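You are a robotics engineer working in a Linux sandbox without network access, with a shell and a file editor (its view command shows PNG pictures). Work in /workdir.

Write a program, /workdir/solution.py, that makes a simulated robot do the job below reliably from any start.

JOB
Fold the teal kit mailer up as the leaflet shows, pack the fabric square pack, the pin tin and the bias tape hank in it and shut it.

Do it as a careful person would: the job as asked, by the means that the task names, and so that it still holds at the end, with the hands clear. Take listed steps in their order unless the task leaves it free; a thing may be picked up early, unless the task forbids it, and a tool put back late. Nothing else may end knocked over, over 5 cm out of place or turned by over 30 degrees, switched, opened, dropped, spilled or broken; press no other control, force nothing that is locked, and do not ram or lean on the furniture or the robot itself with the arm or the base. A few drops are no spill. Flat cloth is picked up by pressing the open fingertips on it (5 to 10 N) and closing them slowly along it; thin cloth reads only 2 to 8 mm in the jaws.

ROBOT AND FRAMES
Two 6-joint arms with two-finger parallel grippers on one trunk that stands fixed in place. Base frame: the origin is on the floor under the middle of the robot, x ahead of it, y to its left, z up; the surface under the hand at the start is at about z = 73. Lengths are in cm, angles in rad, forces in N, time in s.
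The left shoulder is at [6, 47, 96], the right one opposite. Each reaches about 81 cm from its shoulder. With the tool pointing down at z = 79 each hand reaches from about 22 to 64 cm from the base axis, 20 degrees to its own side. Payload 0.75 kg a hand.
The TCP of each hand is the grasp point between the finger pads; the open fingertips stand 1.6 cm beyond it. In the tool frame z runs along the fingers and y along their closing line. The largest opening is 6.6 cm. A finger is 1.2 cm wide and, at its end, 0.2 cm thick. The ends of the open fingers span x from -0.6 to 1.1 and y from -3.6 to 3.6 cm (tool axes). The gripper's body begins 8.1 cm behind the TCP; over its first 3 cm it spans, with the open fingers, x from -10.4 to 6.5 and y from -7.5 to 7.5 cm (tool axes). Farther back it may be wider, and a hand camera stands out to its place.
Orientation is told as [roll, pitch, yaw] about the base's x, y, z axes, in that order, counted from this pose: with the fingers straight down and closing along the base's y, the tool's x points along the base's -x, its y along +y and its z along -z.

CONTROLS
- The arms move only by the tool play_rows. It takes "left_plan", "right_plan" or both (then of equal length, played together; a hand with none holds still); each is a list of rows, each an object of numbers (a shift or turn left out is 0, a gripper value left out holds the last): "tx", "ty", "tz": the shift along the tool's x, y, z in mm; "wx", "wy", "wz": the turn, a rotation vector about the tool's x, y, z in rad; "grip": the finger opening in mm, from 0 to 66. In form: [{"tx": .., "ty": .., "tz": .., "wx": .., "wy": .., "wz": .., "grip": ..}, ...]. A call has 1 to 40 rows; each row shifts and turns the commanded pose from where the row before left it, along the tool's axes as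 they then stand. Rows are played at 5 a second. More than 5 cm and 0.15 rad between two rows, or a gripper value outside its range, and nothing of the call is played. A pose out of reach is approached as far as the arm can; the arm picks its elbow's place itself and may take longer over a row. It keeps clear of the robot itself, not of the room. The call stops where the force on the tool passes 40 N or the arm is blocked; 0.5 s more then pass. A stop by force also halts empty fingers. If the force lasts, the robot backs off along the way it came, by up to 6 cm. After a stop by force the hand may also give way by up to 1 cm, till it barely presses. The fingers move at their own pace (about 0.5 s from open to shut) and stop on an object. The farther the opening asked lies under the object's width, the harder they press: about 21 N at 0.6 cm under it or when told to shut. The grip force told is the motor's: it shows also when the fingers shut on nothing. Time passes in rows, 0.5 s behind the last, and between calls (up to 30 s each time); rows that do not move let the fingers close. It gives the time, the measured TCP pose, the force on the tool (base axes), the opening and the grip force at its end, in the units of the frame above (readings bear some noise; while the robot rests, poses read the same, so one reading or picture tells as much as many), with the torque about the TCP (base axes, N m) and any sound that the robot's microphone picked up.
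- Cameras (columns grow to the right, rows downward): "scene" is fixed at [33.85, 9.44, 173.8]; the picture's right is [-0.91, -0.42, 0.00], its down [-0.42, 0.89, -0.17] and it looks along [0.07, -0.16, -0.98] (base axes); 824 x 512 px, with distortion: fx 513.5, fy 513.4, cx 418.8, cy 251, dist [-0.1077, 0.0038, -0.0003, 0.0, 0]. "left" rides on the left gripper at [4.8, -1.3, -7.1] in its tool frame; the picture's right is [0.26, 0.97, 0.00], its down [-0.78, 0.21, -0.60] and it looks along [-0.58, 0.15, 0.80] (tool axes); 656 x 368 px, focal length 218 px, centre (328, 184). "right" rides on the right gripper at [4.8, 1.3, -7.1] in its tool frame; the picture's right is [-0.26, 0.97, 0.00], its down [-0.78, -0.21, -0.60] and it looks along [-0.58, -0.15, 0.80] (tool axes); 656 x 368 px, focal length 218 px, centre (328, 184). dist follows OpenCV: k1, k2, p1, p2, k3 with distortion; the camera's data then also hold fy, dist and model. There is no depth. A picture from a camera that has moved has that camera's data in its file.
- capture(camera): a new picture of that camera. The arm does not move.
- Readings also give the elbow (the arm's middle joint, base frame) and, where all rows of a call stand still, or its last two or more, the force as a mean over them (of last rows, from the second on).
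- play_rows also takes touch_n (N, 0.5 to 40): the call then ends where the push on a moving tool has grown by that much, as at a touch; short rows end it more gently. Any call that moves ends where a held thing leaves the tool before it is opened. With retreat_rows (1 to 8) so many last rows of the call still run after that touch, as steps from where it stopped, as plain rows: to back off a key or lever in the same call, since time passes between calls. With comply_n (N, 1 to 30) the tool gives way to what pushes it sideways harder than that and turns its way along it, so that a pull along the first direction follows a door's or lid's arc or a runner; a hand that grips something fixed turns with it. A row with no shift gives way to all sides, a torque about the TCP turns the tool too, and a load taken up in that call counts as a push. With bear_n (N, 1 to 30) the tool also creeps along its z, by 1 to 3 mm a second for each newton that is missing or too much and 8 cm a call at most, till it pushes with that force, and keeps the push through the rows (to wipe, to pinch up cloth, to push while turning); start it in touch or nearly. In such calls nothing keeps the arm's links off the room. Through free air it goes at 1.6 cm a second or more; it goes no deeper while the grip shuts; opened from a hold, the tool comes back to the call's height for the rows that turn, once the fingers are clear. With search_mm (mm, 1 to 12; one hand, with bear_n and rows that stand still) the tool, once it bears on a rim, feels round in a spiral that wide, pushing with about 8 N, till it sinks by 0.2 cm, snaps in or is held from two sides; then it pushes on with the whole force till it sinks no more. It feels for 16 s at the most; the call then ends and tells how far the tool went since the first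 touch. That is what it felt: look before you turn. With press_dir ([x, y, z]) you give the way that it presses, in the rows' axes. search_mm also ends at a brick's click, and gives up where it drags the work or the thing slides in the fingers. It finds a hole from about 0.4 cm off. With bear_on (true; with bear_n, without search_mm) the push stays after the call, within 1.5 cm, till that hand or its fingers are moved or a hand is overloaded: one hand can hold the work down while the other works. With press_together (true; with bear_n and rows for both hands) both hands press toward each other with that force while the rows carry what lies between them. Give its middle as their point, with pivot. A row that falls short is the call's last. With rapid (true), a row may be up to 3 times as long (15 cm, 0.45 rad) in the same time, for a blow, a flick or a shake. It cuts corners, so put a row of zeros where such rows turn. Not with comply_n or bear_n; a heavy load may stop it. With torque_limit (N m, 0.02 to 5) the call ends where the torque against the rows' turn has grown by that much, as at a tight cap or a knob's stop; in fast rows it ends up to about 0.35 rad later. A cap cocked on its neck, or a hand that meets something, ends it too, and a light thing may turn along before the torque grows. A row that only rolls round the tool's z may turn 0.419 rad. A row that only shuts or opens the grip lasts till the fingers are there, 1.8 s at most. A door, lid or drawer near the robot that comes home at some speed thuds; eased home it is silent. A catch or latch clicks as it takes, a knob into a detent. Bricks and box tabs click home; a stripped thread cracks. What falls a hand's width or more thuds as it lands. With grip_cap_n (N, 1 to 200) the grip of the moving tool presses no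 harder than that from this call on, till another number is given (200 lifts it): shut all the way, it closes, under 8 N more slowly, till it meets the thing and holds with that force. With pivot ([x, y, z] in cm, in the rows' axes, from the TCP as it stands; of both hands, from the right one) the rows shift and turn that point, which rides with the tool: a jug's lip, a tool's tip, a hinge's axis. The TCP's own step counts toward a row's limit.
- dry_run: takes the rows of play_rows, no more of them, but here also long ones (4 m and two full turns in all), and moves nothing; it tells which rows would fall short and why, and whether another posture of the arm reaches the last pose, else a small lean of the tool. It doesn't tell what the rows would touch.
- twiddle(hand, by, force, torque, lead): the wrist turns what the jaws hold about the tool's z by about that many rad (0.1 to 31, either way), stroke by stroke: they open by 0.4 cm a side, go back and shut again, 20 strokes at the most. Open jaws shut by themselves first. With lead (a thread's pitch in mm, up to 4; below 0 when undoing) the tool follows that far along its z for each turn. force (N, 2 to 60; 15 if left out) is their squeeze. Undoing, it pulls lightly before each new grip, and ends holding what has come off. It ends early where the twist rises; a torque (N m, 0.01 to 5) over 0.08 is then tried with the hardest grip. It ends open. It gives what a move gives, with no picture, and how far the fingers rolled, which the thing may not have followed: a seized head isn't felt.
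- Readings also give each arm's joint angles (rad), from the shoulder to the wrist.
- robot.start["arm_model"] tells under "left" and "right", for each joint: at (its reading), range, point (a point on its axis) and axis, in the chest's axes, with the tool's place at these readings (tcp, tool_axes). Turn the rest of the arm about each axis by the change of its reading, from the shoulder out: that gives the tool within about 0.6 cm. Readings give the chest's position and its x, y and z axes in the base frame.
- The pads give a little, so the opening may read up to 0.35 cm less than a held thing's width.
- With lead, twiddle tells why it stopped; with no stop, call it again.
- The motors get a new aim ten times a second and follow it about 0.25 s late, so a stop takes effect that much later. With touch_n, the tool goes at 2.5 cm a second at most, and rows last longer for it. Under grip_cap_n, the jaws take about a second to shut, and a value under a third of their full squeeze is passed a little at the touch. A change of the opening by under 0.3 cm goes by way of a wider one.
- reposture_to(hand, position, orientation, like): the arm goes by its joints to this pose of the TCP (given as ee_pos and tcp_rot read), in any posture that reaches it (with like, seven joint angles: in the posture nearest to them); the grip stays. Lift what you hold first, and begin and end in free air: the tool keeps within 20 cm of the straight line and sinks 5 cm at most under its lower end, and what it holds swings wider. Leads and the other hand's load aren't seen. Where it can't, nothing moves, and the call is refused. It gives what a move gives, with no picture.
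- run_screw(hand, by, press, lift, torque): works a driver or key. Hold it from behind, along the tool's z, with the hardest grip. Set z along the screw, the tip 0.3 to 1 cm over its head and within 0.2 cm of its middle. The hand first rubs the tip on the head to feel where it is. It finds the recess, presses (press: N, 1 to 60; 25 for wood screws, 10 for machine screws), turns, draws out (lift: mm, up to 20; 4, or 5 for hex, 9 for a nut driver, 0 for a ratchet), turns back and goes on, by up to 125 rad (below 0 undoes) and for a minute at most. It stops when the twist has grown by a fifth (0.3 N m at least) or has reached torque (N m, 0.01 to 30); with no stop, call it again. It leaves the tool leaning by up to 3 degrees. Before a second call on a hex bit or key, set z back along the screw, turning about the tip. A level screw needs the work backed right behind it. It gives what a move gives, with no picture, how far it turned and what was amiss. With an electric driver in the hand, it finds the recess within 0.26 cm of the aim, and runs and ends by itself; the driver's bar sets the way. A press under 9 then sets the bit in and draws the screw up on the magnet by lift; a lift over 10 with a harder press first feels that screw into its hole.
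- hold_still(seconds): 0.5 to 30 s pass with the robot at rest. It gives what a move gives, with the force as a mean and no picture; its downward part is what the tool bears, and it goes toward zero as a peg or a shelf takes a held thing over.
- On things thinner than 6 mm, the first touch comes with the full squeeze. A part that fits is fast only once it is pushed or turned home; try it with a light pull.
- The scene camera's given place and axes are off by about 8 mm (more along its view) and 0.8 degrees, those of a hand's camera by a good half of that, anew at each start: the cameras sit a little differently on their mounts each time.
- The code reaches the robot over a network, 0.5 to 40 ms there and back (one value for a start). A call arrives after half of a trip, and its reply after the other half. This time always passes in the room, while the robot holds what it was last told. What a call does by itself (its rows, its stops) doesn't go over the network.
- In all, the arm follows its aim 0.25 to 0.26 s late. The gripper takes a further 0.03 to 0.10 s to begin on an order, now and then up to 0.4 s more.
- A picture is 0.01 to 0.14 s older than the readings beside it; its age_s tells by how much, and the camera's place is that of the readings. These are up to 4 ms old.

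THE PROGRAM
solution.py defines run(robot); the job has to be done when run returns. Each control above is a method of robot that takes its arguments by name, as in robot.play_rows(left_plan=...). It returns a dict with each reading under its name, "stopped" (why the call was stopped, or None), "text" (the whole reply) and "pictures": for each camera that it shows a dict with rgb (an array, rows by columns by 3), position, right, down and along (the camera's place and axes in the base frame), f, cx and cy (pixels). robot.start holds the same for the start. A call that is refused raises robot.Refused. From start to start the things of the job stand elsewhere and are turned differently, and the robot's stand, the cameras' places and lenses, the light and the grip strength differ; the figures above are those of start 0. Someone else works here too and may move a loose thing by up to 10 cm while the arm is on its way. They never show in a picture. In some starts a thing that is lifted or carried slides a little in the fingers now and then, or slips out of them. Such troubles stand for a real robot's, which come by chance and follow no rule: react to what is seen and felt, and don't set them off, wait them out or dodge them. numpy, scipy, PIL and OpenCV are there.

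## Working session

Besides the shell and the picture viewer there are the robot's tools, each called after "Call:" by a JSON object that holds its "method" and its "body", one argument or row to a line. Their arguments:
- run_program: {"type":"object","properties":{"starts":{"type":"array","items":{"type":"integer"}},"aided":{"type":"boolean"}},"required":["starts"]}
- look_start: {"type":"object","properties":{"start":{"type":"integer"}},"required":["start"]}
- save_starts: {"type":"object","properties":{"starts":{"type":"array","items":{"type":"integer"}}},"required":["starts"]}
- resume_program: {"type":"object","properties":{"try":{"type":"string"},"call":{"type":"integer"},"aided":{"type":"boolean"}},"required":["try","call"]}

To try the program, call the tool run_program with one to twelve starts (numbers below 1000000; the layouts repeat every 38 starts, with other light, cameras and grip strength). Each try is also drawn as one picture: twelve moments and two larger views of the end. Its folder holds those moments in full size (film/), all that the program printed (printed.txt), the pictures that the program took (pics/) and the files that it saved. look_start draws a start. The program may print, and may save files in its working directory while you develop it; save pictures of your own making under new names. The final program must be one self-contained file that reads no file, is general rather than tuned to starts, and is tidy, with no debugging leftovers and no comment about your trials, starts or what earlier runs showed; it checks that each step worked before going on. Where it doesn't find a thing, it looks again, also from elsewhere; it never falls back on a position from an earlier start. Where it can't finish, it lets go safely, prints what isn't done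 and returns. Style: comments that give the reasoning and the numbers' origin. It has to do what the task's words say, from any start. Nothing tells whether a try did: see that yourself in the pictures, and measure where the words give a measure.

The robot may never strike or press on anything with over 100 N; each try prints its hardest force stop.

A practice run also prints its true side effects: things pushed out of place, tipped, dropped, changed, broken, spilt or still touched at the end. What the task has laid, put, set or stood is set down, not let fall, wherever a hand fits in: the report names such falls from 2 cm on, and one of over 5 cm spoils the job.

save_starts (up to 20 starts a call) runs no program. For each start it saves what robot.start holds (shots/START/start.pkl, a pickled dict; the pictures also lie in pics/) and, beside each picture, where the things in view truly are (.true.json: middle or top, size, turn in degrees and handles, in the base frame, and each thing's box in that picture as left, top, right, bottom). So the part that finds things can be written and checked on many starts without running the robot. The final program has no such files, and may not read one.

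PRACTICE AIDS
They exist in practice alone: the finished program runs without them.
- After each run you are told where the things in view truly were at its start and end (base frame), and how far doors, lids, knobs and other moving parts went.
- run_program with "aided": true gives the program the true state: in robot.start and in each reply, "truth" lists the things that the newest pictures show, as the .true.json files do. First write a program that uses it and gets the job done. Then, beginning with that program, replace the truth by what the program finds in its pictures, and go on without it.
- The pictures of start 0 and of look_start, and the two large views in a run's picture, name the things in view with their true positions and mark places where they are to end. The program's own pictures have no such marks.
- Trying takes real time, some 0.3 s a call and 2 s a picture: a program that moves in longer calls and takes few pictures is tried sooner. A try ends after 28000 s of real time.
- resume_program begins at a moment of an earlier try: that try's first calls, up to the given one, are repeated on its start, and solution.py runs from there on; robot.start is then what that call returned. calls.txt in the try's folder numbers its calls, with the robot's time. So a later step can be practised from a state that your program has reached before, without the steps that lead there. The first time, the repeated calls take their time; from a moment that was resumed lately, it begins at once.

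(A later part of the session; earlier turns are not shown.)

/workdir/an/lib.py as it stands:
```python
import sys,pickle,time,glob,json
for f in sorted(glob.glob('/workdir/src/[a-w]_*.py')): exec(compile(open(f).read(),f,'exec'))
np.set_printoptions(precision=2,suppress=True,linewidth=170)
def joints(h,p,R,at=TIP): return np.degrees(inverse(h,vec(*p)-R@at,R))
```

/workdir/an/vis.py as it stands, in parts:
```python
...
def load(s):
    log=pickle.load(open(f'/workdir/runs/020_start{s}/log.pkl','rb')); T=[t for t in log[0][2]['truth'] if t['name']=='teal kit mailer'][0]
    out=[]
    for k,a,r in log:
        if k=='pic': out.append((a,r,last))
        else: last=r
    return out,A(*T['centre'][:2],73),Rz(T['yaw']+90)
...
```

```bash
cd /workdir; cat src/f_rig.py src/g_fold.py src/w_tmp.py src/x_dev.py exp/common.py exp/e16.py
```

```text
class Rig:
    """Both arms and the cameras. Waypoints are in the mailer's frame as last seen."""

    def __init__(self, robot):
        self.robot, self.reply, self.tracker = robot, robot.start, Tracker()
        self.arms = {side: Arm(side, robot.start, self.tracker) for side in SIDES}
        self.blocks, self.lack = [PLATE], None

    def take(self, reply):
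        self.reply = reply
        for side, arm in self.arms.items():
            arm.read = read_joints(side, reply)
        return reply

    def play(self, paths, step=3., free=False, frame=None, **options):
        """Move the hands along their waypoints together. Returns whether they got through.
        free says that they end in free air, where any miss is an error of the believed aim."""
        frame = frame or self.tracker.frame()
        steps = {side: self.arms[side].expand(ways, frame, step) for side, ways in paths.items()}
        count = max(map(len, steps.values()))
        for first in range(0, count, 40):
            plans = {side + '_plan': [self.arms[side].row(*todo[min(k, len(todo) - 1)])
                                      for k in range(first, min(count, first + 40))] for side, todo in steps.items()}
            reply = self.take(self.robot.play_rows(**plans, **options))
            short = [side for side in paths if reply['stopped'] or f'{side} hand out of reach' in reply['text']]
            for arm in (self.arms[side] for side in short):  # the controller starts anew from where it is
                arm.goal = arm.aim = arm.read
                arm.push = np.zeros(3)
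            if short:
                return False
        if free:
            for arm in (self.arms[side] for side in paths):
                far = np.linalg.norm(arm.error()) > .6
                arm.aim = arm.aim + (1 if far else .6) * (arm.read - arm.goal)
        return True

    def move(self, side, *ways, **options):
        return self.play({side: ways}, **options)

    def swing(self, side, way, frame=None):
        """Waypoints straight to way that turn the wrist's joints evenly, clear of their limits and of a flip."""
        arm, (origin, basis) = self.arms[side], frame or self.tracker.frame()
        tcp, axes = arm.pose()
        start, goal_axes = basis.T @ (tcp + axes @ way.at - origin), basis @ way.axes
        first = inverse(side, tcp, axes)
        last = inverse(side, origin + basis @ way.point - goal_axes @ way.at, goal_axes)
        count = int(np.ceil(max(.1, np.abs(last - first)[3:].max()) / .45))
        return [Way(start + share * (way.point - start), basis.T @ forward(side, first + share * (last - first))[1],
                    way.grip, way.at) for share in np.arange(1, count + 1) / count]

    def travel(self, side, way, *after, frame=None):
        return self.move(side, *self.swing(side, way, frame), *after, frame=frame, free=True)

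    def spheres(self, side, ways=None):
        """The room that an arm takes up now, or all along these waypoints."""
        if ways is None:
            return arm_spheres(side, *self.arms[side].pose(), self.arms[side].grip)[0]
        origin, basis = self.tracker.frame()
        return np.vstack([arm_spheres(side, origin + basis @ (way.point - way.axes @ way.at), basis @ way.axes,
                                      way.grip)[0] for way in ways])

    def plan(self, side, ways, other=None, sweep=()):
        """These waypoints, made clear of the room, the mailer and the spheres of the other arm."""
        planner = Planner(side, self.tracker.frame(), self.tracker.angles(), self.blocks, other)
        ways, self.lack = planner.refine(ways, sweep)
        return ways

    def reach(self, side, way, *after):
        """Go to a waypoint through free air: up and back, over the walls, and down along the fingers."""
        arm, (start, axes) = self.arms[side], self.where(side, way.at, meant=True)
        first = inverse(side, *arm.pose())
        origin, basis = self.tracker.frame()
        last = inverse(side, origin + basis @ (way.point - way.axes @ way.at), basis @ way.axes)
        length = np.linalg.norm(way.point - start) + 6 * np.abs(last - first)[3:].max()
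        corners = [start, start + min(length / 4, 6) * unit(Z - axes[:, 2]),
                   way.point + min(length / 4, 6) * unit(Z - way.axes[:, 2]), way.point]
        ways = []
        for share in np.linspace(0, 1, 4 + int(length / 3))[1:]:
            # Turning the wrist's joints evenly keeps them clear of their limits and of a flip.
            turned = np.clip((share - .12) / .76, 0, 1)
            ways.append(Way([np.interp(share, (0, .2, .8, 1), k) for k in zip(*corners)],
                            basis.T @ forward(side, first + turned * (last - first))[1],
                            arm.grip if share < .3 else way.grip, way.at, loose=True))
        ends = [ways[0].but(point=start, axes=axes, loose=False, slack=.1), way.but(slack=.1)]
        ways = self.plan(side, [ends[0], *ways[:-1], ends[1]], self.spheres(OTHER[side]))
        return self.move(side, *ways[1:], *after, free=True)

    def where(self, side, at=TIP, meant=False):
        """A tool point and the tool's axes in the mailer's frame."""
        arm, (origin, basis) = self.arms[side], self.tracker.frame()
        tcp, axes = arm.pose(arm.goal if meant else arm.read)
        return basis.T @ (tcp + axes @ at - origin), basis.T @ axes

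    def view(self, camera):
        return View(camera, {**self.reply, **self.robot.capture(camera=camera)})

    def look(self, camera):
        return self.tracker.update(self.view(camera))


# ---------------------------------------------------------------- folding

WALLS = {'back': 1, 'front': -1}
CREASE_STIFFNESS = 2.3  # N cm per rad and cm of crease
WIDE = 6.2  # an opening that leaves the fingers room to give either way


def finger(sign, grip):
    """The end of one finger's pad."""
    return TIP + Y * sign * grip / 2


def tip_drop(axes):
    """How far the lowest corner of a fingertip, 1.2 by 0.2 cm, lies under its middle."""
    return .55 * abs(axes[2, 0]) + .2 * abs(axes[2, 1])


def rest_after(peak):
    """Where a crease comes to rest after being bent to this angle, as measured on ears and walls."""
    return max(0., .6 * (peak - 16.5))


def spot(rig, name, flat, folds={}):
    """A point of a panel and the panel's axes in the mailer's frame, with some creases changed."""
    rotations, shifts = place_panels(np.zeros(3), np.eye(3), with_folds(rig.tracker.angles(), folds))
    return rotations[INDEX[name]] @ vec(*flat) + shifts[INDEX[name]], rotations[INDEX[name]]


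def graze(rig, way, name, flat, gap=0., face=-1):
    """The waypoint whose working finger, with its tip over this point of a panel, lies against that face of it."""
    point, axes = spot(rig, name, (*flat, CARD / 2 * (1 + face)), way.folds)
    depth = np.arange(0, 6.6, .2)[:, None]
    outline = np.vstack([np.hstack([k * (.55 + .34 * depth), sign * (.2 + .4 * depth), -depth])
                         for k in (1, -1) for sign in ((np.sign(way.at[1]), 0) if way.at[1] else (1, -1))])
    outline = outline @ way.axes.T @ axes
    over = ((outline + (*flat, 0)) @ RIM_NORMALS[INDEX[name]].T - RIM_OFFSETS[INDEX[name]]).max(1) < 0
    depth = (-face * outline[over | (np.tile(depth[:, 0], 4) == 0), 2]).max()
    return way.but(point=point + face * (depth + gap) * axes[:, 2])


def crease_force(rig, name, angle, lever):
    """The push (N) that holds a panel at this angle."""
    panel = PANELS[INDEX[name]]
    length = np.ptp([corner @ panel.axis for corner in panel.corners if panel.on_crease(corner)])
    return CREASE_STIFFNESS * length * np.radians(angle - max(rig.tracker.angle(name), rest_after(angle))) / lever


def hold(rig, side, places, work, force=24):
    """Press the mailer down at the first of these places that is clear of all that the other hand's work sweeps."""
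    s, options = SIDES[side], []
    swept, sweep = rig.spheres(OTHER[side], work[::2]), [way.folds for way in work[::2]]
    for rank, place in enumerate(places):
        for yaw, du in ((0, -15), (60 * s, 0), (-60 * s, -15), (-150 * s, 0)):
            way = Way((*place, CARD + .3), attitude(yaw, du, 42 * s), SHUT, touching=('base', side + ' outer'), slack=60)
            options.append((rig.plan(side, [way], swept, sweep)[0], rig.lack.max() + .15 * rank))
    way, lack = min(options, key=lambda option: option[1])
    print('hold', way.point[:2], '%.1f' % lack, way.axes[:, 2].round(1), way.axes[:, 0].round(1))
    way = way.but(point=(*way.point[:2], CARD + tip_drop(way.axes)))
    rig.reach(side, way.but(point=way.point + Z))
    rig.move(side, way, way.but(push=-force * Z), step=.5)


def let_go(rig, side):
    point, axes = rig.where(side, meant=True)
    rig.move(side, Way(point), Way(point + 2 * unit(Z - axes[:, 2])), step=1, free=True)


class Fold:
    """One hand's work on a panel whose crease lies on the table.

    The hand takes the panel between its fingers and swings about the crease. That twist presses the rest
    of the blank onto the table, so no second hand is needed. Places in the plane across the crease are
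    told by the panel's angle and the distance from the crease.
    """

    def __init__(self, rig, side, name, along, width, yaw, slant=0., held=None):
        self.rig, self.side, self.name, self.width = rig, side, name, width
        self.panel, self.held = PANELS[INDEX[name]], held or name
        self.pivot = self.panel.hinge + along * np.abs(self.panel.axis)
        self.upright = turn(self.panel.outward, slant) @ attitude(yaw)
        self.inner = -np.sign(self.upright[:, 1] @ self.panel.outward)  # which finger is on the inner face

    def way(self, angle, distance, hand, grip, press=0., opening=None):
        """The inner fingertip on the panel's inner face, the fingers parallel to a panel at the angle hand."""
        folds = {self.name: angle}
        if self.name.endswith('inner'):  # the narrow strip before the inner wall takes half of a large bend
            strip = np.interp(angle, (50, 135), (0, 67))
            folds = {self.name: angle - strip, self.panel.parent: strip}
        point = spot(self.rig, self.name, self.pivot + distance * self.panel.outward + CARD / 2 * Z, folds)[0]
        return Way(point, turn(self.panel.axis, hand - 90) @ self.upright, grip,
                   finger(self.inner, grip if opening is None else opening), -press * Z, folds, (self.name, self.held))

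    def lift(self, distance, peak):
        """Flat panel: one fingertip presses on it near the crease, the other closes on its cut edge,
        and the hand tilts. Friction lifts the edge."""
        rig, side, span = self.rig, self.side, self.width - distance
        level = 90 - np.degrees(CARD / span)  # both tips touch, one on the card and one on the table
        start = self.way(0, distance - .15, level, min(OPEN, span + .6))
        rig.reach(side, start.but(point=start.point + 2 * Z), start.but(point=start.point + .6 * Z))
        rig.move(side, start, start.but(push=-12 * Z), step=.4)
        rig.move(side, *[self.way(0, distance, level, SHUT, 12, span)] * 6, grip_cap_n=8)
        rig.move(side, *[self.way(angle, distance, level + angle, SHUT, 12, span)
                         for angle in (*np.linspace(0, peak, 9), rest_after(peak) + 5)])
        end = self.way(rest_after(peak), distance, level + rest_after(peak), OPEN)
        rig.move(side, end, end, end.but(point=end.point - 4 * end.axes[:, 2]), grip_cap_n=200, free=True)

    def bend(self, distance, hand, peak):
        """Panel ajar: fork it, shut the fingers, which brings it parallel to them, and swing it to the peak."""
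        rig, side, start = self.rig, self.side, self.rig.tracker.angle(self.name)

        def closing(angle):
            return self.way(angle, distance, hand, CARD + (self.width - distance) * sind(hand - angle), 3)

        first = closing(start)
        grip = min(OPEN, first.grip + 1.2)
        first = first.but(grip=grip, at=finger(self.inner, grip - .8), push=(0, 0, 0))
        rig.reach(side, first.but(point=first.point - 5 * first.axes[:, 2]))
        rig.move(side, first, step=1)
        shut = self.way(hand, distance, hand, SHUT, 3, CARD)
        rig.move(side, *map(closing, np.linspace(start, hand, 8)), shut, shut)
        rest = rest_after(peak - 7)
        rig.move(side, *[self.way(angle, distance, angle, SHUT, 3, CARD) for angle in np.linspace(hand, peak, 12)])
        rig.move(side, *[self.way(angle, distance, angle, SHUT, 3, CARD) for angle in np.linspace(peak, max(rest, hand), 9)])
        end = self.way(rest, distance, max(rest, hand), 3.5, opening=2.5)
        rig.move(side, end, end, end.but(point=end.point - 7 * end.axes[:, 2]), free=True)


def ear_ways(rig, side, wall, peak):
    """A shut fingertip goes behind an ear, takes it round toward its wall, and lets it come back.
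    The wall's crease is as soft as the ear's, so the tip pushes low down, where it hardly bends the wall."""
    s, k, ear = SIDES[side], WALLS[wall], f'{side} {wall} ear'
    start, rest, flat = rig.tracker.angle(ear), rest_after(peak), (k * 7.3, s * 13.1)
    steps = [(start, 1.)] + [(angle, 0.) for angle in np.linspace(start, peak, 2 + int((peak - start) / 14))]
    steps += [((peak + rest) / 2, 0.), (rest, .3), (rest, 1.)]
    ways = []
    for angle, gap in steps:
        du, dv = k * np.interp(angle, (0, 60, 150), (12, 0, -22)), np.interp(angle, (70, 160), (45, 15))
        point, axes = spot(rig, ear, (*flat, -.25 - gap), {ear: angle})
        ways.append(Way(point, attitude(-90 * s, du, s * dv), SHUT, folds={ear: angle}, touching=(ear,) if angle < 45 else ()))
    ways = rig.plan(side, ways)
    ways = [graze(rig, way, ear, flat, gap) for way, (_, gap) in zip(ways, steps)]
    first, last = ways[0], ways[-1]
    return [first.but(point=first.point - 4 * first.axes[:, 2]), *ways, last.but(point=last.point - 4 * last.axes[:, 2])]


def twist_ways(rig, side, name, flat, yaw, peak, stance):
    """Pinch an upright flap from above at a point of it, and turn it about its crease. stance gives the
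    angles that the pinch brings the panels which carry the flap to. yaw is that of the hand on the flat flap."""
    panel, start, rest = PANELS[INDEX[name]], rig.tracker.angle(name), rest_after(peak)
    up = np.sign(spot(rig, name, Z)[1][2] @ panel.axis) * panel.axis
    across = np.sign(attitude(yaw)[:, 1] @ spot(rig, name, Z, {name: 0})[1][:, 2]) * Z
    in_panel = np.column_stack([np.cross(across, -up), across, -up])

    def way(angle, grip, folds=stance, above=0.):
        folds = {**folds, name: angle}
        point, axes = spot(rig, name, (*flat, CARD / 2), folds)[0], spot(rig, name, Z, {**stance, name: angle})[1]
        return Way(point + above * axes @ up, axes @ in_panel, grip, folds=folds, touching=(name, panel.parent))

    return [way(start, 3.5, {}, 4.), way(start, 3.5, {}), way(start, 1.5, {}), way(start, SHUT, {}), way(start, SHUT),
            *(way(angle, SHUT) for angle in np.linspace(start, peak, 2 + int((peak - start) / 12))[1:]),
            *(way(angle, SHUT) for angle in np.linspace(peak, rest, 6)[1:]),
            way(rest, SHUT, {}), way(rest, 2.5, {}), way(rest, 2.5, {}), way(rest, 2.5, {}, 4.)]

BASE = (np.zeros(3), np.eye(3))
def calibrate(rig):
    T = rig.tracker
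    v = View('scene', rig.robot.start); T.search_pose(v, np.arange(-45, 46, 3)); T.update(v)
    for h in ('right', 'left'): T.update(View(h, rig.robot.start))
    park = {h: Way((30, 40 * s if s < 0 else 30, 96), attitude(), OPEN) for h, s in SIDES.items()}
    rig.play({h: [w] for h, w in park.items()}, frame=BASE, free=True); rig.look('scene')
    c = T.frame()[0]
    for h, s in (('right', -1), ('left', 1)):
        for p, a in (((2, 12, 11), (0, 0, 35)), ((6, 10, 7), (70, 0, 10)), ((4, 14, 6), (-80, -10, 35)), ((3, 14, 6), (0, 15, 0))):
            R = attitude(a[0] * s, a[1], a[2] * s); q = c + vec(*p) * [1, s, 1]
            while joint_margin(h, q - R @ TIP, R) < .1 and np.linalg.norm((q - shoulder(h))[:2]) > 45: q = q + unit((shoulder(h) - q) * [1, 1, 0])
            rig.travel(h, Way(q, R), frame=BASE); rig.look(h)
        rig.travel(h, park[h], frame=BASE)
# ================= development only
import pickle, base64, zlib
np.set_printoptions(precision=2, suppress=True, linewidth=200)
def abbr(n): return ''.join(w[0] for w in n.split()).upper()
class Counter:
    def __init__(s, robot): s.r = robot; s.n = 0; s.start = robot.start; s.Refused = robot.Refused; s.log = []
    def __getattr__(s, k):
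        def f(**kw):
            s.n += 1; r = getattr(s.r, k)(**kw); return r
        return f
class Dev(Rig):
    verbose = strict = True
    def __init__(s, robot):
        super().__init__(Counter(robot)); s.last_tr = {}; s.views = []; s.saved = {}
        if CHECKPOINT:
            s.robot.n, s.tracker.state, s.tracker.cov, arms, extra = pickle.loads(zlib.decompress(base64.b64decode(CHECKPOINT)))
            for h in SIDES: s.arms[h].__dict__.update(arms[h])
            s.__dict__.update(extra)
    def take(s, r):
        return super().take(r)
    def mark(s, name=''):
        if name: print('==', name, 'call', s.robot.n)
        extra = {k: v for k, v in s.__dict__.items() if k not in ('robot', 'reply', 'tracker', 'arms', 'last_tr', 'views', 'saved', 'verbose', 'lack', 'blocks')}
        s.saved[s.robot.n] = base64.b64encode(zlib.compress(pickle.dumps((s.robot.n, s.tracker.state, s.tracker.cov, {h: {k: v for k, v in a.__dict__.items() if k != 'tracker'} for h, a in s.arms.items()}, extra)))).decode()
    def dump(s):
        pickle.dump(s.saved, open('marks.pkl', 'wb')); pickle.dump(s.views, open('views.pkl', 'wb'))
    def tr(s, r, full=False):
        o = ''
        for t in r.get('truth') or []:
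            n = t['name'].replace('teal kit mailer', '').strip()
            if 'now' in t:
                n = abbr(n.replace('lid wing', 'wing').replace('outer wall', 'outer').replace('inner wall', 'inner').replace('wall top', 'top').replace(' wall', ''))
                if abs(t['now'] - s.last_tr.get(n, 0)) > 1.5 or (full and abs(t['now']) > 1.5): o += f"{n}={t['now']:.0f} "; s.last_tr[n] = t['now']
            elif n == '':
                b = vec(*t['centre'], (t['yaw'] + 270) % 360 - 180, t['tilt'])
                if full or np.abs((b - s.last_tr.get('box', 0)) * [1, 1, 1, .15, .15]).max() > .16: o += f"|{b[0]:.1f} {b[1]:.1f} {b[2] - 73.1:.1f} y{b[3]:.0f} t{b[4]:.0f}| "; s.last_tr['box'] = b
        return o
    def play(s, paths, *a, **kw):
        ok = super().play(paths, *a, **kw); r = s.reply; B = s.tracker.frame()[1]
        notes = [l[:150] for l in r['text'].split('\n') if not any(k in l for k in ('ee_pos', 'tcp_rot', 'ft_force', 'moment', 'grip_w', 'finger_f', 'joint angles', 'joints allow', 'elbow:', 'chest', 'mean force', 'stops so far')) and not l.startswith('t: ')]
        if s.verbose or notes or not ok:
            for h, w in paths.items():
                at = w[-1].at; f = lambda v, n=1: ','.join(f'{k:.{n}f}' for k in v)
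                print(s.robot.n, h[0], f(s.where(h, at)[0]), 'e', f(B.T @ s.arms[h].error(at)), 'F', f(B.T @ vec(*r[h + '_ft_force']), 0), f"g{r[h + '_grip_width']:.2f}", *notes, s.tr(r)); notes = []
        s.mark()
        if not ok and s.strict: raise Unfinished('short')
        return ok
    def plan(s, *a, **k):
        w = super().plan(*a, **k); report(s, w); return w
    def view(s, cam):
        s.reply = {**s.reply, **s.robot.capture(camera=cam)}; v = View(cam, s.reply); s.views.append((s.robot.n, cam, {k: x for k, x in v.data.items() if k != 'rgb'}, {k: x for k, x in s.reply.items() if k != 'pictures'}, s.tracker.state.copy(), s.tracker.cov.astype(np.float32))); return v
    def est(s): return ' '.join(f"{abbr(p.name)}={s.tracker.angle(p.name):.0f}" + (f"~{s.tracker.doubt(p.name):.0f}" if s.tracker.doubt(p.name) > 3 else '') for p in PANELS[1:] if abs(s.tracker.angle(p.name)) > 1.5)
    def look(s, cam, *a, **kw):
        r = super().look(cam, *a, **kw)
        if s.verbose: print(s.robot.n, 'look', cam[0], r[0], f'{r[1]:.2f}', s.tracker.pose().round(1), s.est(), '/', s.tr(s.reply, True))
        s.mark(); return r
    def cheat(s):
        """hinge angles from the truth"""
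        for p in PANELS[1:]:
            n = abbr(p.name)
            if n in s.last_tr and abs(s.last_tr[n] - s.tracker.angle(p.name)) > 2: s.tracker.expect(p.name, s.last_tr[n], 2)
def run(robot):
    rig = Dev(robot)
    try: experiment(rig)
    except Unfinished as e: print('UNFINISHED', e)
    finally: rig.dump()
def truth_angle(rig, name):
    for t in rig.reply.get('truth') or []:
        if 'now' in t and t['name'].replace('teal kit mailer', '').strip().replace('lid wing', 'wing').replace('outer wall', 'outer').replace('inner wall', 'inner').replace('wall top', 'top').replace(' wall', '') == name: return t['now']
    return rig.last_tr.get(abbr(name), -1)

PARTS = ['f+'] * 18 + ['f-'] * 18 + ['rail'] * 10 + ['cam', 'mount', 'stalk'] + ['wrist'] * 3 + ['arm'] * 3 + ['j%d' % k for k in range(1, 7)] + ['span']
def report(rig, ways):
    L = rig.lack
    if L.max() > .6 and len(ways) > 1:
        o = {}
        for i, j in zip(*np.nonzero(L > .6)): o[PARTS[j]] = max(o.get(PARTS[j], (0,)), (L[i, j], i))
        print('   lack', *[f'{k}:{x:.1f}@{i}/{len(L)}' for k, (x, i) in o.items()])
def roll_ways(rig, side):
    s = SIDES[side]; touch = (side + ' inner', side + ' top', side + ' outer')
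    return [Way((0, s * w, z), attitude(0, 0, lean * s), grip, finger(-s, grip), touching=touch,
                folds={side + ' outer': a, side + ' top': g / 2, side + ' inner': g / 2})
            for w, z, lean, grip, a, g in ((22, 3.8, 42, 0, 0, 58), (19.5, 3.6, 42, 0, 0, 58), (17, 5.3, 45, 1.5, 6, 76), (14, 7, 52, 6.2, 22, 88), (10.8, 7.3, 52, 6.2, 35, 108),
              (9, 7.4, 52, 4.3, 60, 100), (6.6, 6.7, 30, 4.4, 78, 107), (6.2, 4.6, 0, 3.4, 88, 134), (7.4, 3.8, 0, 2.1, 90, 160), (8.4, 3.6, 0, 1.05, 90, 180))]
def experiment(rig):
    h = 'right'; Fold(rig, h, 'right inner', 0, 5.97, 0).bend(4.2, 50, 135); rig.cheat(); rig.tracker.loosen(.7, 3); rig.look('scene')
    ways = twist_ways(rig, h, 'right front ear', (-9.6, -12.6), -90, 155, {'front': 82}); hold(rig, 'left', [(0, 5)], ways); rig.reach(h, ways[0])
    for i in range(1, len(ways), 3): rig.move(h, *ways[i:i + 3], step=1)
    rig.cheat()
    ways = roll_ways(rig, h)
    rig.reach(h, ways[0]); rig.move(h, *ways[1:3], step=.7)
    for w in ways[3:]: rig.move(h, w, step=.7)
    w = ways[-1]
    rig.move(h, *[w.but(grip=0)] * 3); rig.look(h)
    rig.move(h, *[w.but(grip=0, push=-12 * Z)] * 3); rig.look(h)
    rig.move(h, *[Way(rig.where(h, meant=True)[0], grip=3)] * 3)
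    rig.move(h, *[Way(rig.where(h, meant=True)[0] + 7 * Z, grip=5)] * 3); rig.look(h)
```

View /workdir/start0/pics/000_scene.png

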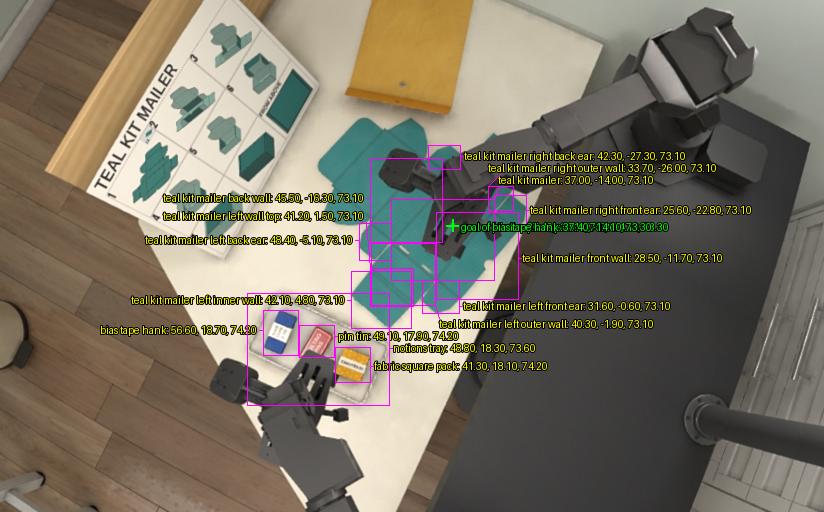

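```bash
cd /workdir; ls runs | tail -5; cat runs/049*/printed.txt | tail -45; python - <<'E'
import json,glob
f=sorted(glob.glob('shots/0/*/*.true.json')+glob.glob('shots/0/*.true.json'))
print(f)
d=json.load(open([k for k in f if 'scene' in k][0]))
for t in (d if isinstance(d,list) else d['things']): print({k:v for k,v in t.items() if k!='box'})
E
```

```text
045_start12
046_start12
047_start12
048_start12
049_start12
70 r 0.1,-23.6,5.1 e 0.1,0.0,-0.0 F -5,-2,5 g2.51 |38.4 -11.6 0.1 y-13 t0| RI=15 F=70 
71 r 0.1,-20.7,1.6 e 0.1,-0.3,0.3 F -9,-19,33 g2.45 
72 r -0.0,-18.8,3.4 e -0.0,0.2,-0.1 F -2,-2,-0 g0.33 |38.6 -10.4 0.1 y-13 t0| RI=34 RT=6 
73 r -0.1,-12.5,3.6 e -0.1,0.3,-0.1 F -4,-7,8 g0.18 |38.4 -11.4 0.1 y-13 t0| RI=130 
74 r 0.3,-17.7,4.6 e 0.3,0.2,0.3 F -1,-4,22 g0.20 |38.5 -11.0 0.1 y-12 t0| RI=66 RT=-2 
75 r -0.1,-20.6,10.3 e -0.1,0.0,-0.4 F -1,-1,-6 g3.53 RI=63 
76 look s 330 0.99 [ 38.4 -10.8 -12.1] F=70 RT=-2 RI=63 / |38.4 -11.1 0.1 y-12 t0| RI=63 F=70 
hold [0. 5.] 0.0 [-0.1 -0.7 -0.7] [ 0.9  0.3 -0.4]
77 l 0.5,5.0,1.7 e 0.5,0.0,0.0 F -10,9,5 g0.01 
78 l 0.2,5.0,0.4 e 0.2,-0.0,-0.2 F 6,-3,27 g0.01 
79 r -7.2,-12.8,8.1 e 0.3,-0.2,0.2 F 1,2,4 g3.53 
80 r -6.7,-12.8,3.7 e 0.3,-0.2,-0.2 F 2,-1,5 g0.27 RFE=-2 F=76 
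81 r -4.7,-12.5,4.0 e 0.0,-0.2,-0.2 F -4,-6,-3 g0.18 RFE=23 F=81 
82 r -3.0,-11.0,4.3 e 0.1,-0.1,-0.2 F -3,-5,-2 g0.18 RFE=58 
83 r -2.5,-8.7,4.4 e 0.1,-0.0,-0.1 F -1,-7,-1 g0.18 RFE=94 
84 r -3.5,-6.5,4.3 e 0.0,0.1,-0.1 F -2,-5,0 g0.18 RFE=130 F=79 
85 r -4.0,-6.0,4.3 e -0.1,0.2,-0.1 F 5,10,-9 g0.23 RFE=140 
86 r -2.6,-8.5,4.5 e 0.0,0.1,-0.1 F 5,10,-6 g0.20 RFE=97 
87 r -3.9,-9.5,4.9 e -0.3,-0.1,-0.1 F 4,7,-5 g2.53 RFE=77 F=70 
88 r -4.3,-9.2,9.1 e -0.1,0.2,0.1 F 1,1,-5 g2.53 
89 r -0.1,-21.9,3.9 e -0.1,0.1,0.1 F -5,-4,5 g0.00 
90 r 0.0,-17.0,5.2 e 0.0,-0.0,-0.1 F 0,-1,-5 g1.48 RI=79 RT=2 RO=4 
91 r 0.0,-14.0,6.9 e 0.0,-0.0,-0.1 F -4,-1,6 g6.21 RI=67 RT=1 RO=-0 
92 r 0.2,-11.2,7.0 e 0.2,-0.4,-0.3 F -4,-7,5 g6.25 RI=127 RT=8 RO=2 
93 r 0.1,-9.0,7.5 e 0.1,0.0,0.1 F -0,-3,-6 g4.27 RI=136 
94 r -0.1,-6.6,6.7 e -0.1,0.0,-0.0 F -2,-1,-6 g4.36 RO=0 RI=74 RT=1 
95 r -0.2,-6.2,4.5 e -0.2,0.0,-0.1 F -5,-8,2 g3.38 
96 r -0.1,-7.4,3.7 e -0.1,0.0,-0.1 F -0,2,4 g2.04 
97 r -0.0,-8.4,3.6 e -0.0,0.0,-0.0 F 5,8,-4 g1.08 
98 r 0.1,-8.4,3.6 e 0.1,-0.0,-0.0 F 2,5,-5 g0.02 
99 look r 3 1.00 [ 38.4 -10.8 -12.1] F=70 RFE=77 RT=-2 RI=63 / |38.4 -11.0 0.0 y-12 t0| RFE=77 RI=74 F=70 
100 r -0.4,-9.2,2.3 e -0.4,-0.8,-1.3 F 1,1,4 g0.02 
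101 look r 0 0.00 [ 38.4 -10.8 -12.1] F=70 RFE=77 RT=-2 RI=63 / |38.4 -11.0 0.0 y-12 t0| RFE=77 RI=74 F=70 
102 r 0.1,-8.9,3.6 e 0.1,0.0,-0.0 F -2,-1,-5 g3.01 
103 r 0.3,-9.1,10.5 e 0.3,-0.2,-0.1 F -1,0,-5 g4.99 
104 look r 122 0.94 [ 38.2 -10.7 -12.1] F=70 RFE=78 RI=63 / |38.4 -11.0 0.0 y-12 t0| F=70 RFE=77 RI=74 
['shots/0/pics/000_left.true.json', 'shots/0/pics/000_right.true.json', 'shots/0/pics/000_scene.true.json']
{'name': 'teal kit mailer', 'centre': [37.0, -14.0, 73.1], 'size': [18.6, 11.3, 0.3], 'yaw': -105.0, 'tilt': 0, 'foot_top_z': [73.0, 73.3]}
{'name': 'fabric square pack', 'centre': [41.3, 18.1, 74.2], 'size': [5.1, 5.1, 1.7], 'yaw': -85.0, 'tilt': 0, 'foot_top_z': [73.4, 75.1]}
{'name': 'teal kit mailer inside', 'top': [37.4, -14.1, 73.3], 'size': [14.2, 8.6], 'yaw': -105.0}
{'name': 'pin tin', 'centre': [49.1, 17.9, 74.2], 'size': [6.6, 4.0, 1.6], 'yaw': -94.0, 'tilt': 0, 'foot_top_z': [73.4, 75.0]}
{'name': 'bias tape hank', 'centre': [56.6, 18.7, 74.2], 'size': [7.8, 3.8, 1.6], 'yaw': -86.0, 'tilt': 0, 'foot_top_z': [73.4, 75.0]}
{'name': 'notions tray', 'centre': [48.8, 18.3, 73.6], 'size': [12.5, 25.0, 1.2], 'yaw': -89.0, 'tilt': 0, 'foot_top_z': [73.0, 74.2]}
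{'name': 'teal kit mailer front wall', 'centre': [28.5, -11.7, 73.1], 'moves': 'turns', 'axis': [0.26, 0.96, 0.0], 'pivot': [31.5, -12.5, 73.1], 'now': 0.0, 'shut_open': [90.0, 0.0]}
{'name': 'teal kit mailer left front ear', 'centre': [31.6, -0.6, 73.1], 'handles': [[32.5, 1.2, 73.1]], 'moves': 'turns', 'axis': [0.96, -0.26, 0.0], 'pivot': [30.8, -3.0, 73.1], 'now': -0.0, 'shut_open': [90.0, 0.0]}
{'name': 'teal kit mailer left outer wall', 'centre': [40.3, -1.9, 73.1], 'moves': 'turns', 'axis': [0.96, -0.26, 0.0], 'pivot': [39.4, -5.0, 73.1], 'now': -0.0, 'shut_open': [90.0, 0.0]}
{'name': 'teal kit mailer left wall top', 'centre': [41.2, 1.5, 73.1], 'moves': 'turns', 'axis': [0.96, -0.26, 0.0], 'pivot': [41.1, 1.1, 73.1], 'now': 0.0, 'shut_open': [90.0, 0.0]}
{'name': 'teal kit mailer back wall', 'centre': [45.5, -16.3, 73.1], 'moves': 'turns', 'axis': [-0.26, -0.96, 0.0], 'pivot': [42.4, -15.4, 73.1], 'now': -0.0, 'shut_open': [90.0, 0.0]}
{'name': 'teal kit mailer left back ear', 'centre': [48.4, -5.1, 73.1], 'handles': [[48.5, -3.2, 73.1]], 'moves': 'turns', 'axis': [0.96, -0.26, 0.0], 'pivot': [47.9, -7.6, 73.1], 'now': 0.0, 'shut_open': [90.0, 0.0]}
{'name': 'teal kit mailer left inner wall', 'centre': [42.1, 4.8, 73.1], 'handles': [[42.7, 7.0, 73.1]], 'moves': 'turns', 'axis': [0.96, -0.26, 0.0], 'pivot': [41.3, 1.8, 73.1], 'now': 0.0, 'shut_open': [90.0, 0.0]}
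{'name': 'teal kit mailer right front ear', 'centre': [25.6, -22.8, 73.1], 'handles': [[25.5, -24.7, 73.1]], 'moves': 'turns', 'axis': [-0.96, 0.26, 0.0], 'pivot': [26.1, -20.3, 73.1], 'now': -0.0, 'shut_open': [90.0, 0.0]}
{'name': 'teal kit mailer right outer wall', 'centre': [33.7, -26.0, 73.1], 'moves': 'turns', 'axis': [-0.96, 0.26, 0.0], 'pivot': [34.5, -23.0, 73.1], 'now': -0.0, 'shut_open': [90.0, 0.0]}
{'name': 'teal kit mailer right back ear', 'centre': [42.3, -27.3, 73.1], 'handles': [[41.4, -29.1, 73.1]], 'moves': 'turns', 'axis': [-0.96, 0.26, 0.0], 'pivot': [43.2, -25.0, 73.1], 'now': 0.0, 'shut_open': [90.0, 0.0]}
```

```bash
cd /workdir; cat an/twin.py an/tw.py; ls runs/049*; python -c "import mujoco; print(mujoco.__version__)"; nproc
```

```text
"""rough physics twin: floating compliant hands + creased card. Units: m inside, cm outside."""
from lib import *
import mujoco, itertools
from scipy.spatial import ConvexHull
def boxv(x,y,z): return np.array(list(itertools.product(x,y,z)),float)
def finger_hull(s): return np.array([(x,s*y,z) for z,xs,t in ((1.48,(-.1,.9),.18),(-5,(-2.4,3.),2.8),(-7.3,(-2.2,2.6),2.9)) for x in xs for y in (0,t)])
def hand_parts(s): return {'rail':boxv((-2.7,3.1),(-7.5,7.5),(-10.5,-7.3)),'cam':boxv((3,6.3),(-s*.2,-s*2.3),(-9.4,-7.1)),'mount':boxv((-11,-6),(-2.6,2.6),(-14,-9.6)),'stalk':boxv((-6,-2),(-1.7,1.7),(-13.7,-11)),'motor':boxv((-3,3),(-3,3),(-23,-10.5))}
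def fmt(v): return ' '.join(f'{k:.5f}' for k in np.ravel(v))
PAR=dict(k=13,mu_pad=.6,mu_table=.5,mu_card=.35,rho=.05)
def solid(p):
    c=p.corners.copy(); kids=[q for q in PANELS if q.parent==p.name]
    for i,v in enumerate(p.corners):
        if p.on_crease(v): c[i]+=p.outward*.05
        for q in kids:
            if abs((v-q.hinge)@q.outward)<.01: c[i]-=q.outward*.05
    return np.vstack([c+Z*.14,c-Z*.14])
def build(pose):
    A_=[];G={}
    def mesh(n,v,extra): A_.append(f'<mesh name="{n}" vertex="{fmt(v/100)}"/>'); G[n]=v; return f'<geom name="{n}" type="mesh" mesh="{n}" {extra}/>'
    def body(p,org):
        n=p.name; o=p.hinge if p.parent else vec(0,0,0); area=ConvexHull(p.corners[:,:2]).volume
        s=f'<body name="{n}" pos="{fmt((o-org)/100)}">' if p.parent else f'<body name="{n}" pos="{fmt(vec(pose[0],pose[1],73)/100)}" euler="0 0 {pose[2]}"><freejoint/>'
        if p.parent:
            on=[c@p.axis for c in p.corners if p.on_crease(c)]; k=PAR['k']/100
            s+=f'<joint name="{n}" axis="{fmt(p.axis)}" range="-30 185" stiffness="{k}" damping="{k*.01}" armature="{2e-5}" solreflimit=".004 1" solimplimit=".99 .999 .001"/>'
        s+=mesh(n,solid(p)-o,f'mass="{area*PAR["rho"]/1000+.001}" friction="{PAR["mu_card"]}"')
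        return s+''.join(body(q,o) for q in PANELS if q.parent==n)+'</body>'
    W=body(PANELS[0],vec(0,0,0))
    for h,s in SIDES.items():
        W+=f'<body name="{h}" pos="0 {s} 2" gravcomp="1"><freejoint name="{h}"/><inertial pos="0 0 0" mass="1" diaginertia=".01 .01 .01"/>'
        for n,v in hand_parts(s).items(): W+=mesh(h+':'+n,v,'friction=".5" priority="2"')
        for f in (1,-1): W+=f'<body gravcomp="1"><inertial pos="0 0 0" mass=".1" diaginertia="1e-4 1e-4 1e-4"/><joint name="{h}{f}" type="slide" axis="0 {f} 0" range="0 .034" damping="100"/>'+mesh(f'{h}:finger{f}',finger_hull(f),f'friction="{PAR["mu_pad"]}" priority="2"')+'</body>'
        W+='</body>'
    ex=''.join(f'<exclude body1="{h} outer" body2="{h} inner"/>' for h in SIDES)
    xml=f'''<mujoco><option timestep=".001" cone="elliptic" impratio="10" integrator="implicitfast" noslip_iterations="2"/><default><geom solref=".003 1" solimp=".98 .999 .0005"/></default><asset>{''.join(A_)}</asset><worldbody>
    <geom name="table" type="plane" size="2 2 .1" pos="0 0 .7301" friction="{PAR['mu_table']}" priority="1"/>{mesh('plate',boxv((0,18),(-60,60),(79,83)),'').replace('type="mesh" mesh="plate"','type="box" size=".09 .6 .02" pos=".09 0 .81"')}{W}</worldbody><contact>{ex}</contact>
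    <equality>{''.join(f'<joint joint1="{h}1" joint2="{h}-1" solref=".003 1" solimp=".99 .999 .001"/>' for h in SIDES)}</equality></mujoco>'''
    return mujoco.MjModel.from_xml_string(xml),G
def abbr(n): return ''.join(w[0] for w in n.split()).upper()
class FakeRobot:
    def __init__(s,rig): s.rig=rig
    def hold_still(s,seconds): s.rig.creep(seconds); return s.rig.reply
class Twin(Rig):
    verbose=True
    def __init__(s,pose,angles={}):
        s.m,s.G=build(pose); s.d=mujoco.MjData(s.m); s.tracker=Tracker(); s.blocks=[PLATE]; s.robot=FakeRobot(s); s.shots=[]; s.n=0; s.last={}; s.worst={}; s.latched=set(); s.cap=dict(left=21,right=21)
        s.J=[s.m.joint(p.name).qposadr[0] for p in PANELS[1:]]; s.reply={'text':'','stopped':None}
        for h,k in SIDES.items():
            q=inverse(h,vec(30,35*k,96),attitude()); s.reply[h+'_joint angles']=np.insert(q*([-1,1,1,-1,1,-1] if k>0 else 1),2,0)
        s.arms={h:Arm(h,s.reply,s.tracker) for h in SIDES}; s.tgt={h:(*a.pose(),OPEN,np.zeros(3)) for h,a in s.arms.items()}
        for h,a in s.arms.items():
            p,R=a.pose(); s.d.joint(h).qpos[:]=[*p/100,*Rotation.from_matrix(R).as_quat(scalar_first=True)]
            for f in (1,-1): s.d.joint(f'{h}{f}').qpos[0]=.033
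        for n,a in angles.items(): s.m.qpos_spring[s.J[INDEX[n]-1]]=s.d.qpos[s.J[INDEX[n]-1]]=np.radians(a)
        s.touch=set(); s.step(s.tgt,.3); s.look('scene')
    def creep(s,sec):
        s.step(s.tgt,.5); q=s.d.qpos[s.J]; el=q-s.m.qpos_spring[s.J]; s.m.qpos_spring[s.J]+=np.where(el>.3,el*.16*(1-np.exp(-sec/6)),0)
    def latch(s,side):
        s.latched.add(side)
        for n in ('outer','top','inner'):
            j=s.m.joint(f'{side} {n}'); j.range[:]=np.radians([89.5,90.5])
    def step(s,new,T):
        n=int(T/.002); old=s.tgt; m,d=s.m,s.d; tw={h:rotvec_of(old[h][1].T@new[h][1]) for h in SIDES}
        for i in range(1,n+1):
            a=i/n
            for h in SIDES:
                b=d.body(h); R=b.xmat.reshape(3,3); j=d.joint(h); p=old[h][0]+a*(new[h][0]-old[h][0]); Rt=old[h][1]@spin(a*tw[h]); E=Rt@R.T
                push=old[h][3]+a*(new[h][3]-old[h][3]); F=1000*(p/100-j.qpos[:3])-70*j.qvel[:3]+push
                b.xfrc_applied[:]=[*F,*(20*vec(E[2,1]-E[1,2],E[0,2]-E[2,0],E[1,0]-E[0,1])-1.2*R@j.qvel[3:]+np.cross(R@TIP/100,push))]
                for f in (1,-1): k=d.joint(f'{h}{f}'); k.qfrc_applied[0]=np.clip(7000*(new[h][2]/200-k.qpos[0]-.003*(new[h][2]<.01)),-s.cap[h],21)*(.35 if abs(k.qvel[0])>.07 else 1)
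            mujoco.mj_step(m,d,2)
            if i%5==0:
                q=d.qpos[s.J]; sp=m.qpos_spring[s.J]; m.qpos_spring[s.J]=np.minimum(np.maximum(sp,.6*q-.173),q+.6)
        for c in d.contact:
            n1,n2=sorted((m.geom(c.geom1).name,m.geom(c.geom2).name),key=lambda x:':' not in x)
            if ':' in n1 and not(n1[:5]==n2[:5] and ':' in n2): s.touch.add(f"{n1[0]}.{n1.split(':')[1].replace('finger','f').rstrip('-1')}>{abbr(n2) if n2 in INDEX else n2}")
            elif 'plate' in (n1,n2): s.touch.add('CARD>plate')
        s.tgt=new
    def play(s,paths,step=3.,free=False,frame=None,**o):
        frame=frame or s.tracker.frame(); st={h:s.arms[h].expand(w,frame,step) for h,w in paths.items()}; s.touch=set(); W={}; s.cap.update({h:min(21,o['grip_cap_n']) for h in paths} if 'grip_cap_n' in o else {})
        for k in range(max(map(len,st.values()))):
            new=dict(s.tgt)
            for h,t in st.items():
                new[h]=t[min(k,len(t)-1)]; a=s.arms[h]; a.row(*new[h]); q=a.goal; p,R=new[h][:2]
                pts=np.vstack([*hand_parts(SIDES[h]).values(),[TIP]])@R.T+p; pl=np.hypot(np.maximum(pts[:,0]-18,0),np.maximum(pts[:,2]-83,0)).min()
                w=W.setdefault(h,[9,99,99]); mg=np.minimum(q-JOINT_LOW,JOINT_HIGH-q)
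                if mg.min()<w[0]: w[0]=mg.min(); s.worst[h]=mg.argmin()
                w[1]=min(w[1],np.degrees(q[4])); w[2]=min(w[2],pl)
            s.step(new,.15)
        s.step(s.tgt,.15); s.n+=1; note=''
        for h,a in s.arms.items():
            b=s.d.body(h); a.read=inverse(h,b.xpos*100,b.xmat.reshape(3,3),a.goal); s.reply[h+'_grip_width']=s.d.joint(h+'1').qpos[0]*200; s.reply[h+'_ft_force']=-b.xfrc_applied[:3]
        for h,w in W.items():
            if w[0]<.03: note+=f' {h[0]}:LIMIT j{s.worst[h]} {np.degrees(w[0]):.0f}'
            if w[1]<12: note+=f' {h[0]}:PITCH {w[1]:.0f}'
            if w[2]<2.5: note+=f' {h[0]}:PLATE {w[2]:.1f}'
        if s.verbose or note:
            f=lambda v,n=1:','.join(f'{k:.{n}f}' for k in v)
            print(s.n,*[f"{h[0]} {f(s.where(h,w[-1].at)[0])} F {f(s.tracker.frame()[1].T@s.reply[h+'_ft_force'],0)}" for h,w in paths.items()],s.tr(),*sorted(s.touch),note)
        return True
    def plan(s,*a,**k):
        w=super().plan(*a,**k); report(s,w); return w
    def truth(s):
        b=s.d.body('base'); return np.r_[b.xpos*100,Rotation.from_matrix(b.xmat.reshape(3,3)).as_euler('xyz',degrees=True)],np.degrees(s.d.qpos[s.J])
    def tr(s):
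        b,a=s.truth(); o=''
        for p,x in zip(PANELS[1:],a):
            if abs(x-s.last.get(p.name,0))>2.5: o+=f'{abbr(p.name)}={x:.0f} '; s.last[p.name]=x
        if np.abs((b-s.last.get(0,0))*[1,1,1,.15,.15,.15]).max()>.2: o+=f'|{b[0]:.1f} {b[1]:.1f} {b[2]-73:.1f} y{b[5]:.0f} t{np.hypot(b[3],b[4]):.0f}| '; s.last[0]=b
        return o
    def look(s,cam=None,*a,**k):
        b,a=s.truth(); b[2:5]=73,0,0; s.tracker.state[Tracker.POSE]=b; s.tracker.state[Tracker.CREASES+1:]=a; return 100,1.
    def mark(s,name=''):
        if name: print('==',name)
    def cheat(s): s.look()
    def snap(s,views=((-35,25),(-100,15)),sc=9):
        ims=[]; c=s.truth()[0][:3]+vec(0,0,7)
        for az,el in views:
            e=vec(cosd(az)*cosd(el),sind(az)*cosd(el),sind(el)); r=unit(np.cross(Z,e)); up=np.cross(e,r); H,Wd=300,400; im=np.full((H,Wd,3),235,np.uint8); zb=np.full((H,Wd),-1e9); yy,xx=np.indices((H,Wd))
            for n,v in s.G.items():
                if n=='plate': continue
                b=s.d.body(s.m.geom(n).bodyid[0]); P=v@b.xmat.reshape(3,3).T+b.xpos*100-c; Q=np.stack([Wd/2+P@r*sc,H/2-P@up*sc,P@e*sc],1); hull=ConvexHull(Q)
                col=vec(170,170,40) if n in INDEX else vec(90,90,200) if n[0]=='r' else vec(200,120,90)
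                for t,eq in zip(hull.simplices,hull.equations):
                    if eq[2]<.01: continue
                    mk=np.zeros((H,Wd),np.uint8); cv2.fillConvexPoly(mk,Q[t,:2].round().astype(np.int32),1); i=np.nonzero(mk); z=np.clip(-(eq[0]*xx[i]+eq[1]*yy[i]+eq[3])/eq[2],Q[t,2].min(),Q[t,2].max()); ok=z>zb[i]; i=(i[0][ok],i[1][ok]); zb[i]=z[ok]; im[i]=col*(.6+.4*(eq[:3]@vec(.45,-.7,.55)))
            cv2.putText(im,str(s.n),(3,14),0,.5,(0,0,0)); ims.append(im)
        s.shots+=ims
    def save(s,cols=4):
        L=s.shots+[s.shots[0]*0]*(-len(s.shots)%cols); cv2.imwrite('/workdir/tmp/a.png',np.vstack([np.hstack(L[i:i+cols]) for i in range(0,len(L),cols)]))
CHECKPOINT=True
def truth_angle(rig,name): return rig.truth()[1][INDEX[name]-1]
import sys
exec(open('twin.py').read())
exec(open('../exp/common.py').read()); exec(open(f'../exp/{sys.argv[1]}.py').read())
if len(sys.argv)>4: PAR.update(eval(sys.argv[4]))
t0=time.time(); rig=Twin(eval(sys.argv[2]) if len(sys.argv)>2 else (33,-14,0),eval(sys.argv[3]) if len(sys.argv)>3 else {})
try: experiment(rig)
finally: rig.snap(); rig.save(); print('%.0f s'%(time.time()-t0))
calls.txt
film
film.png
marks.pkl
pics
printed.txt
solution.py
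views.pkl
3.10.0
2
```

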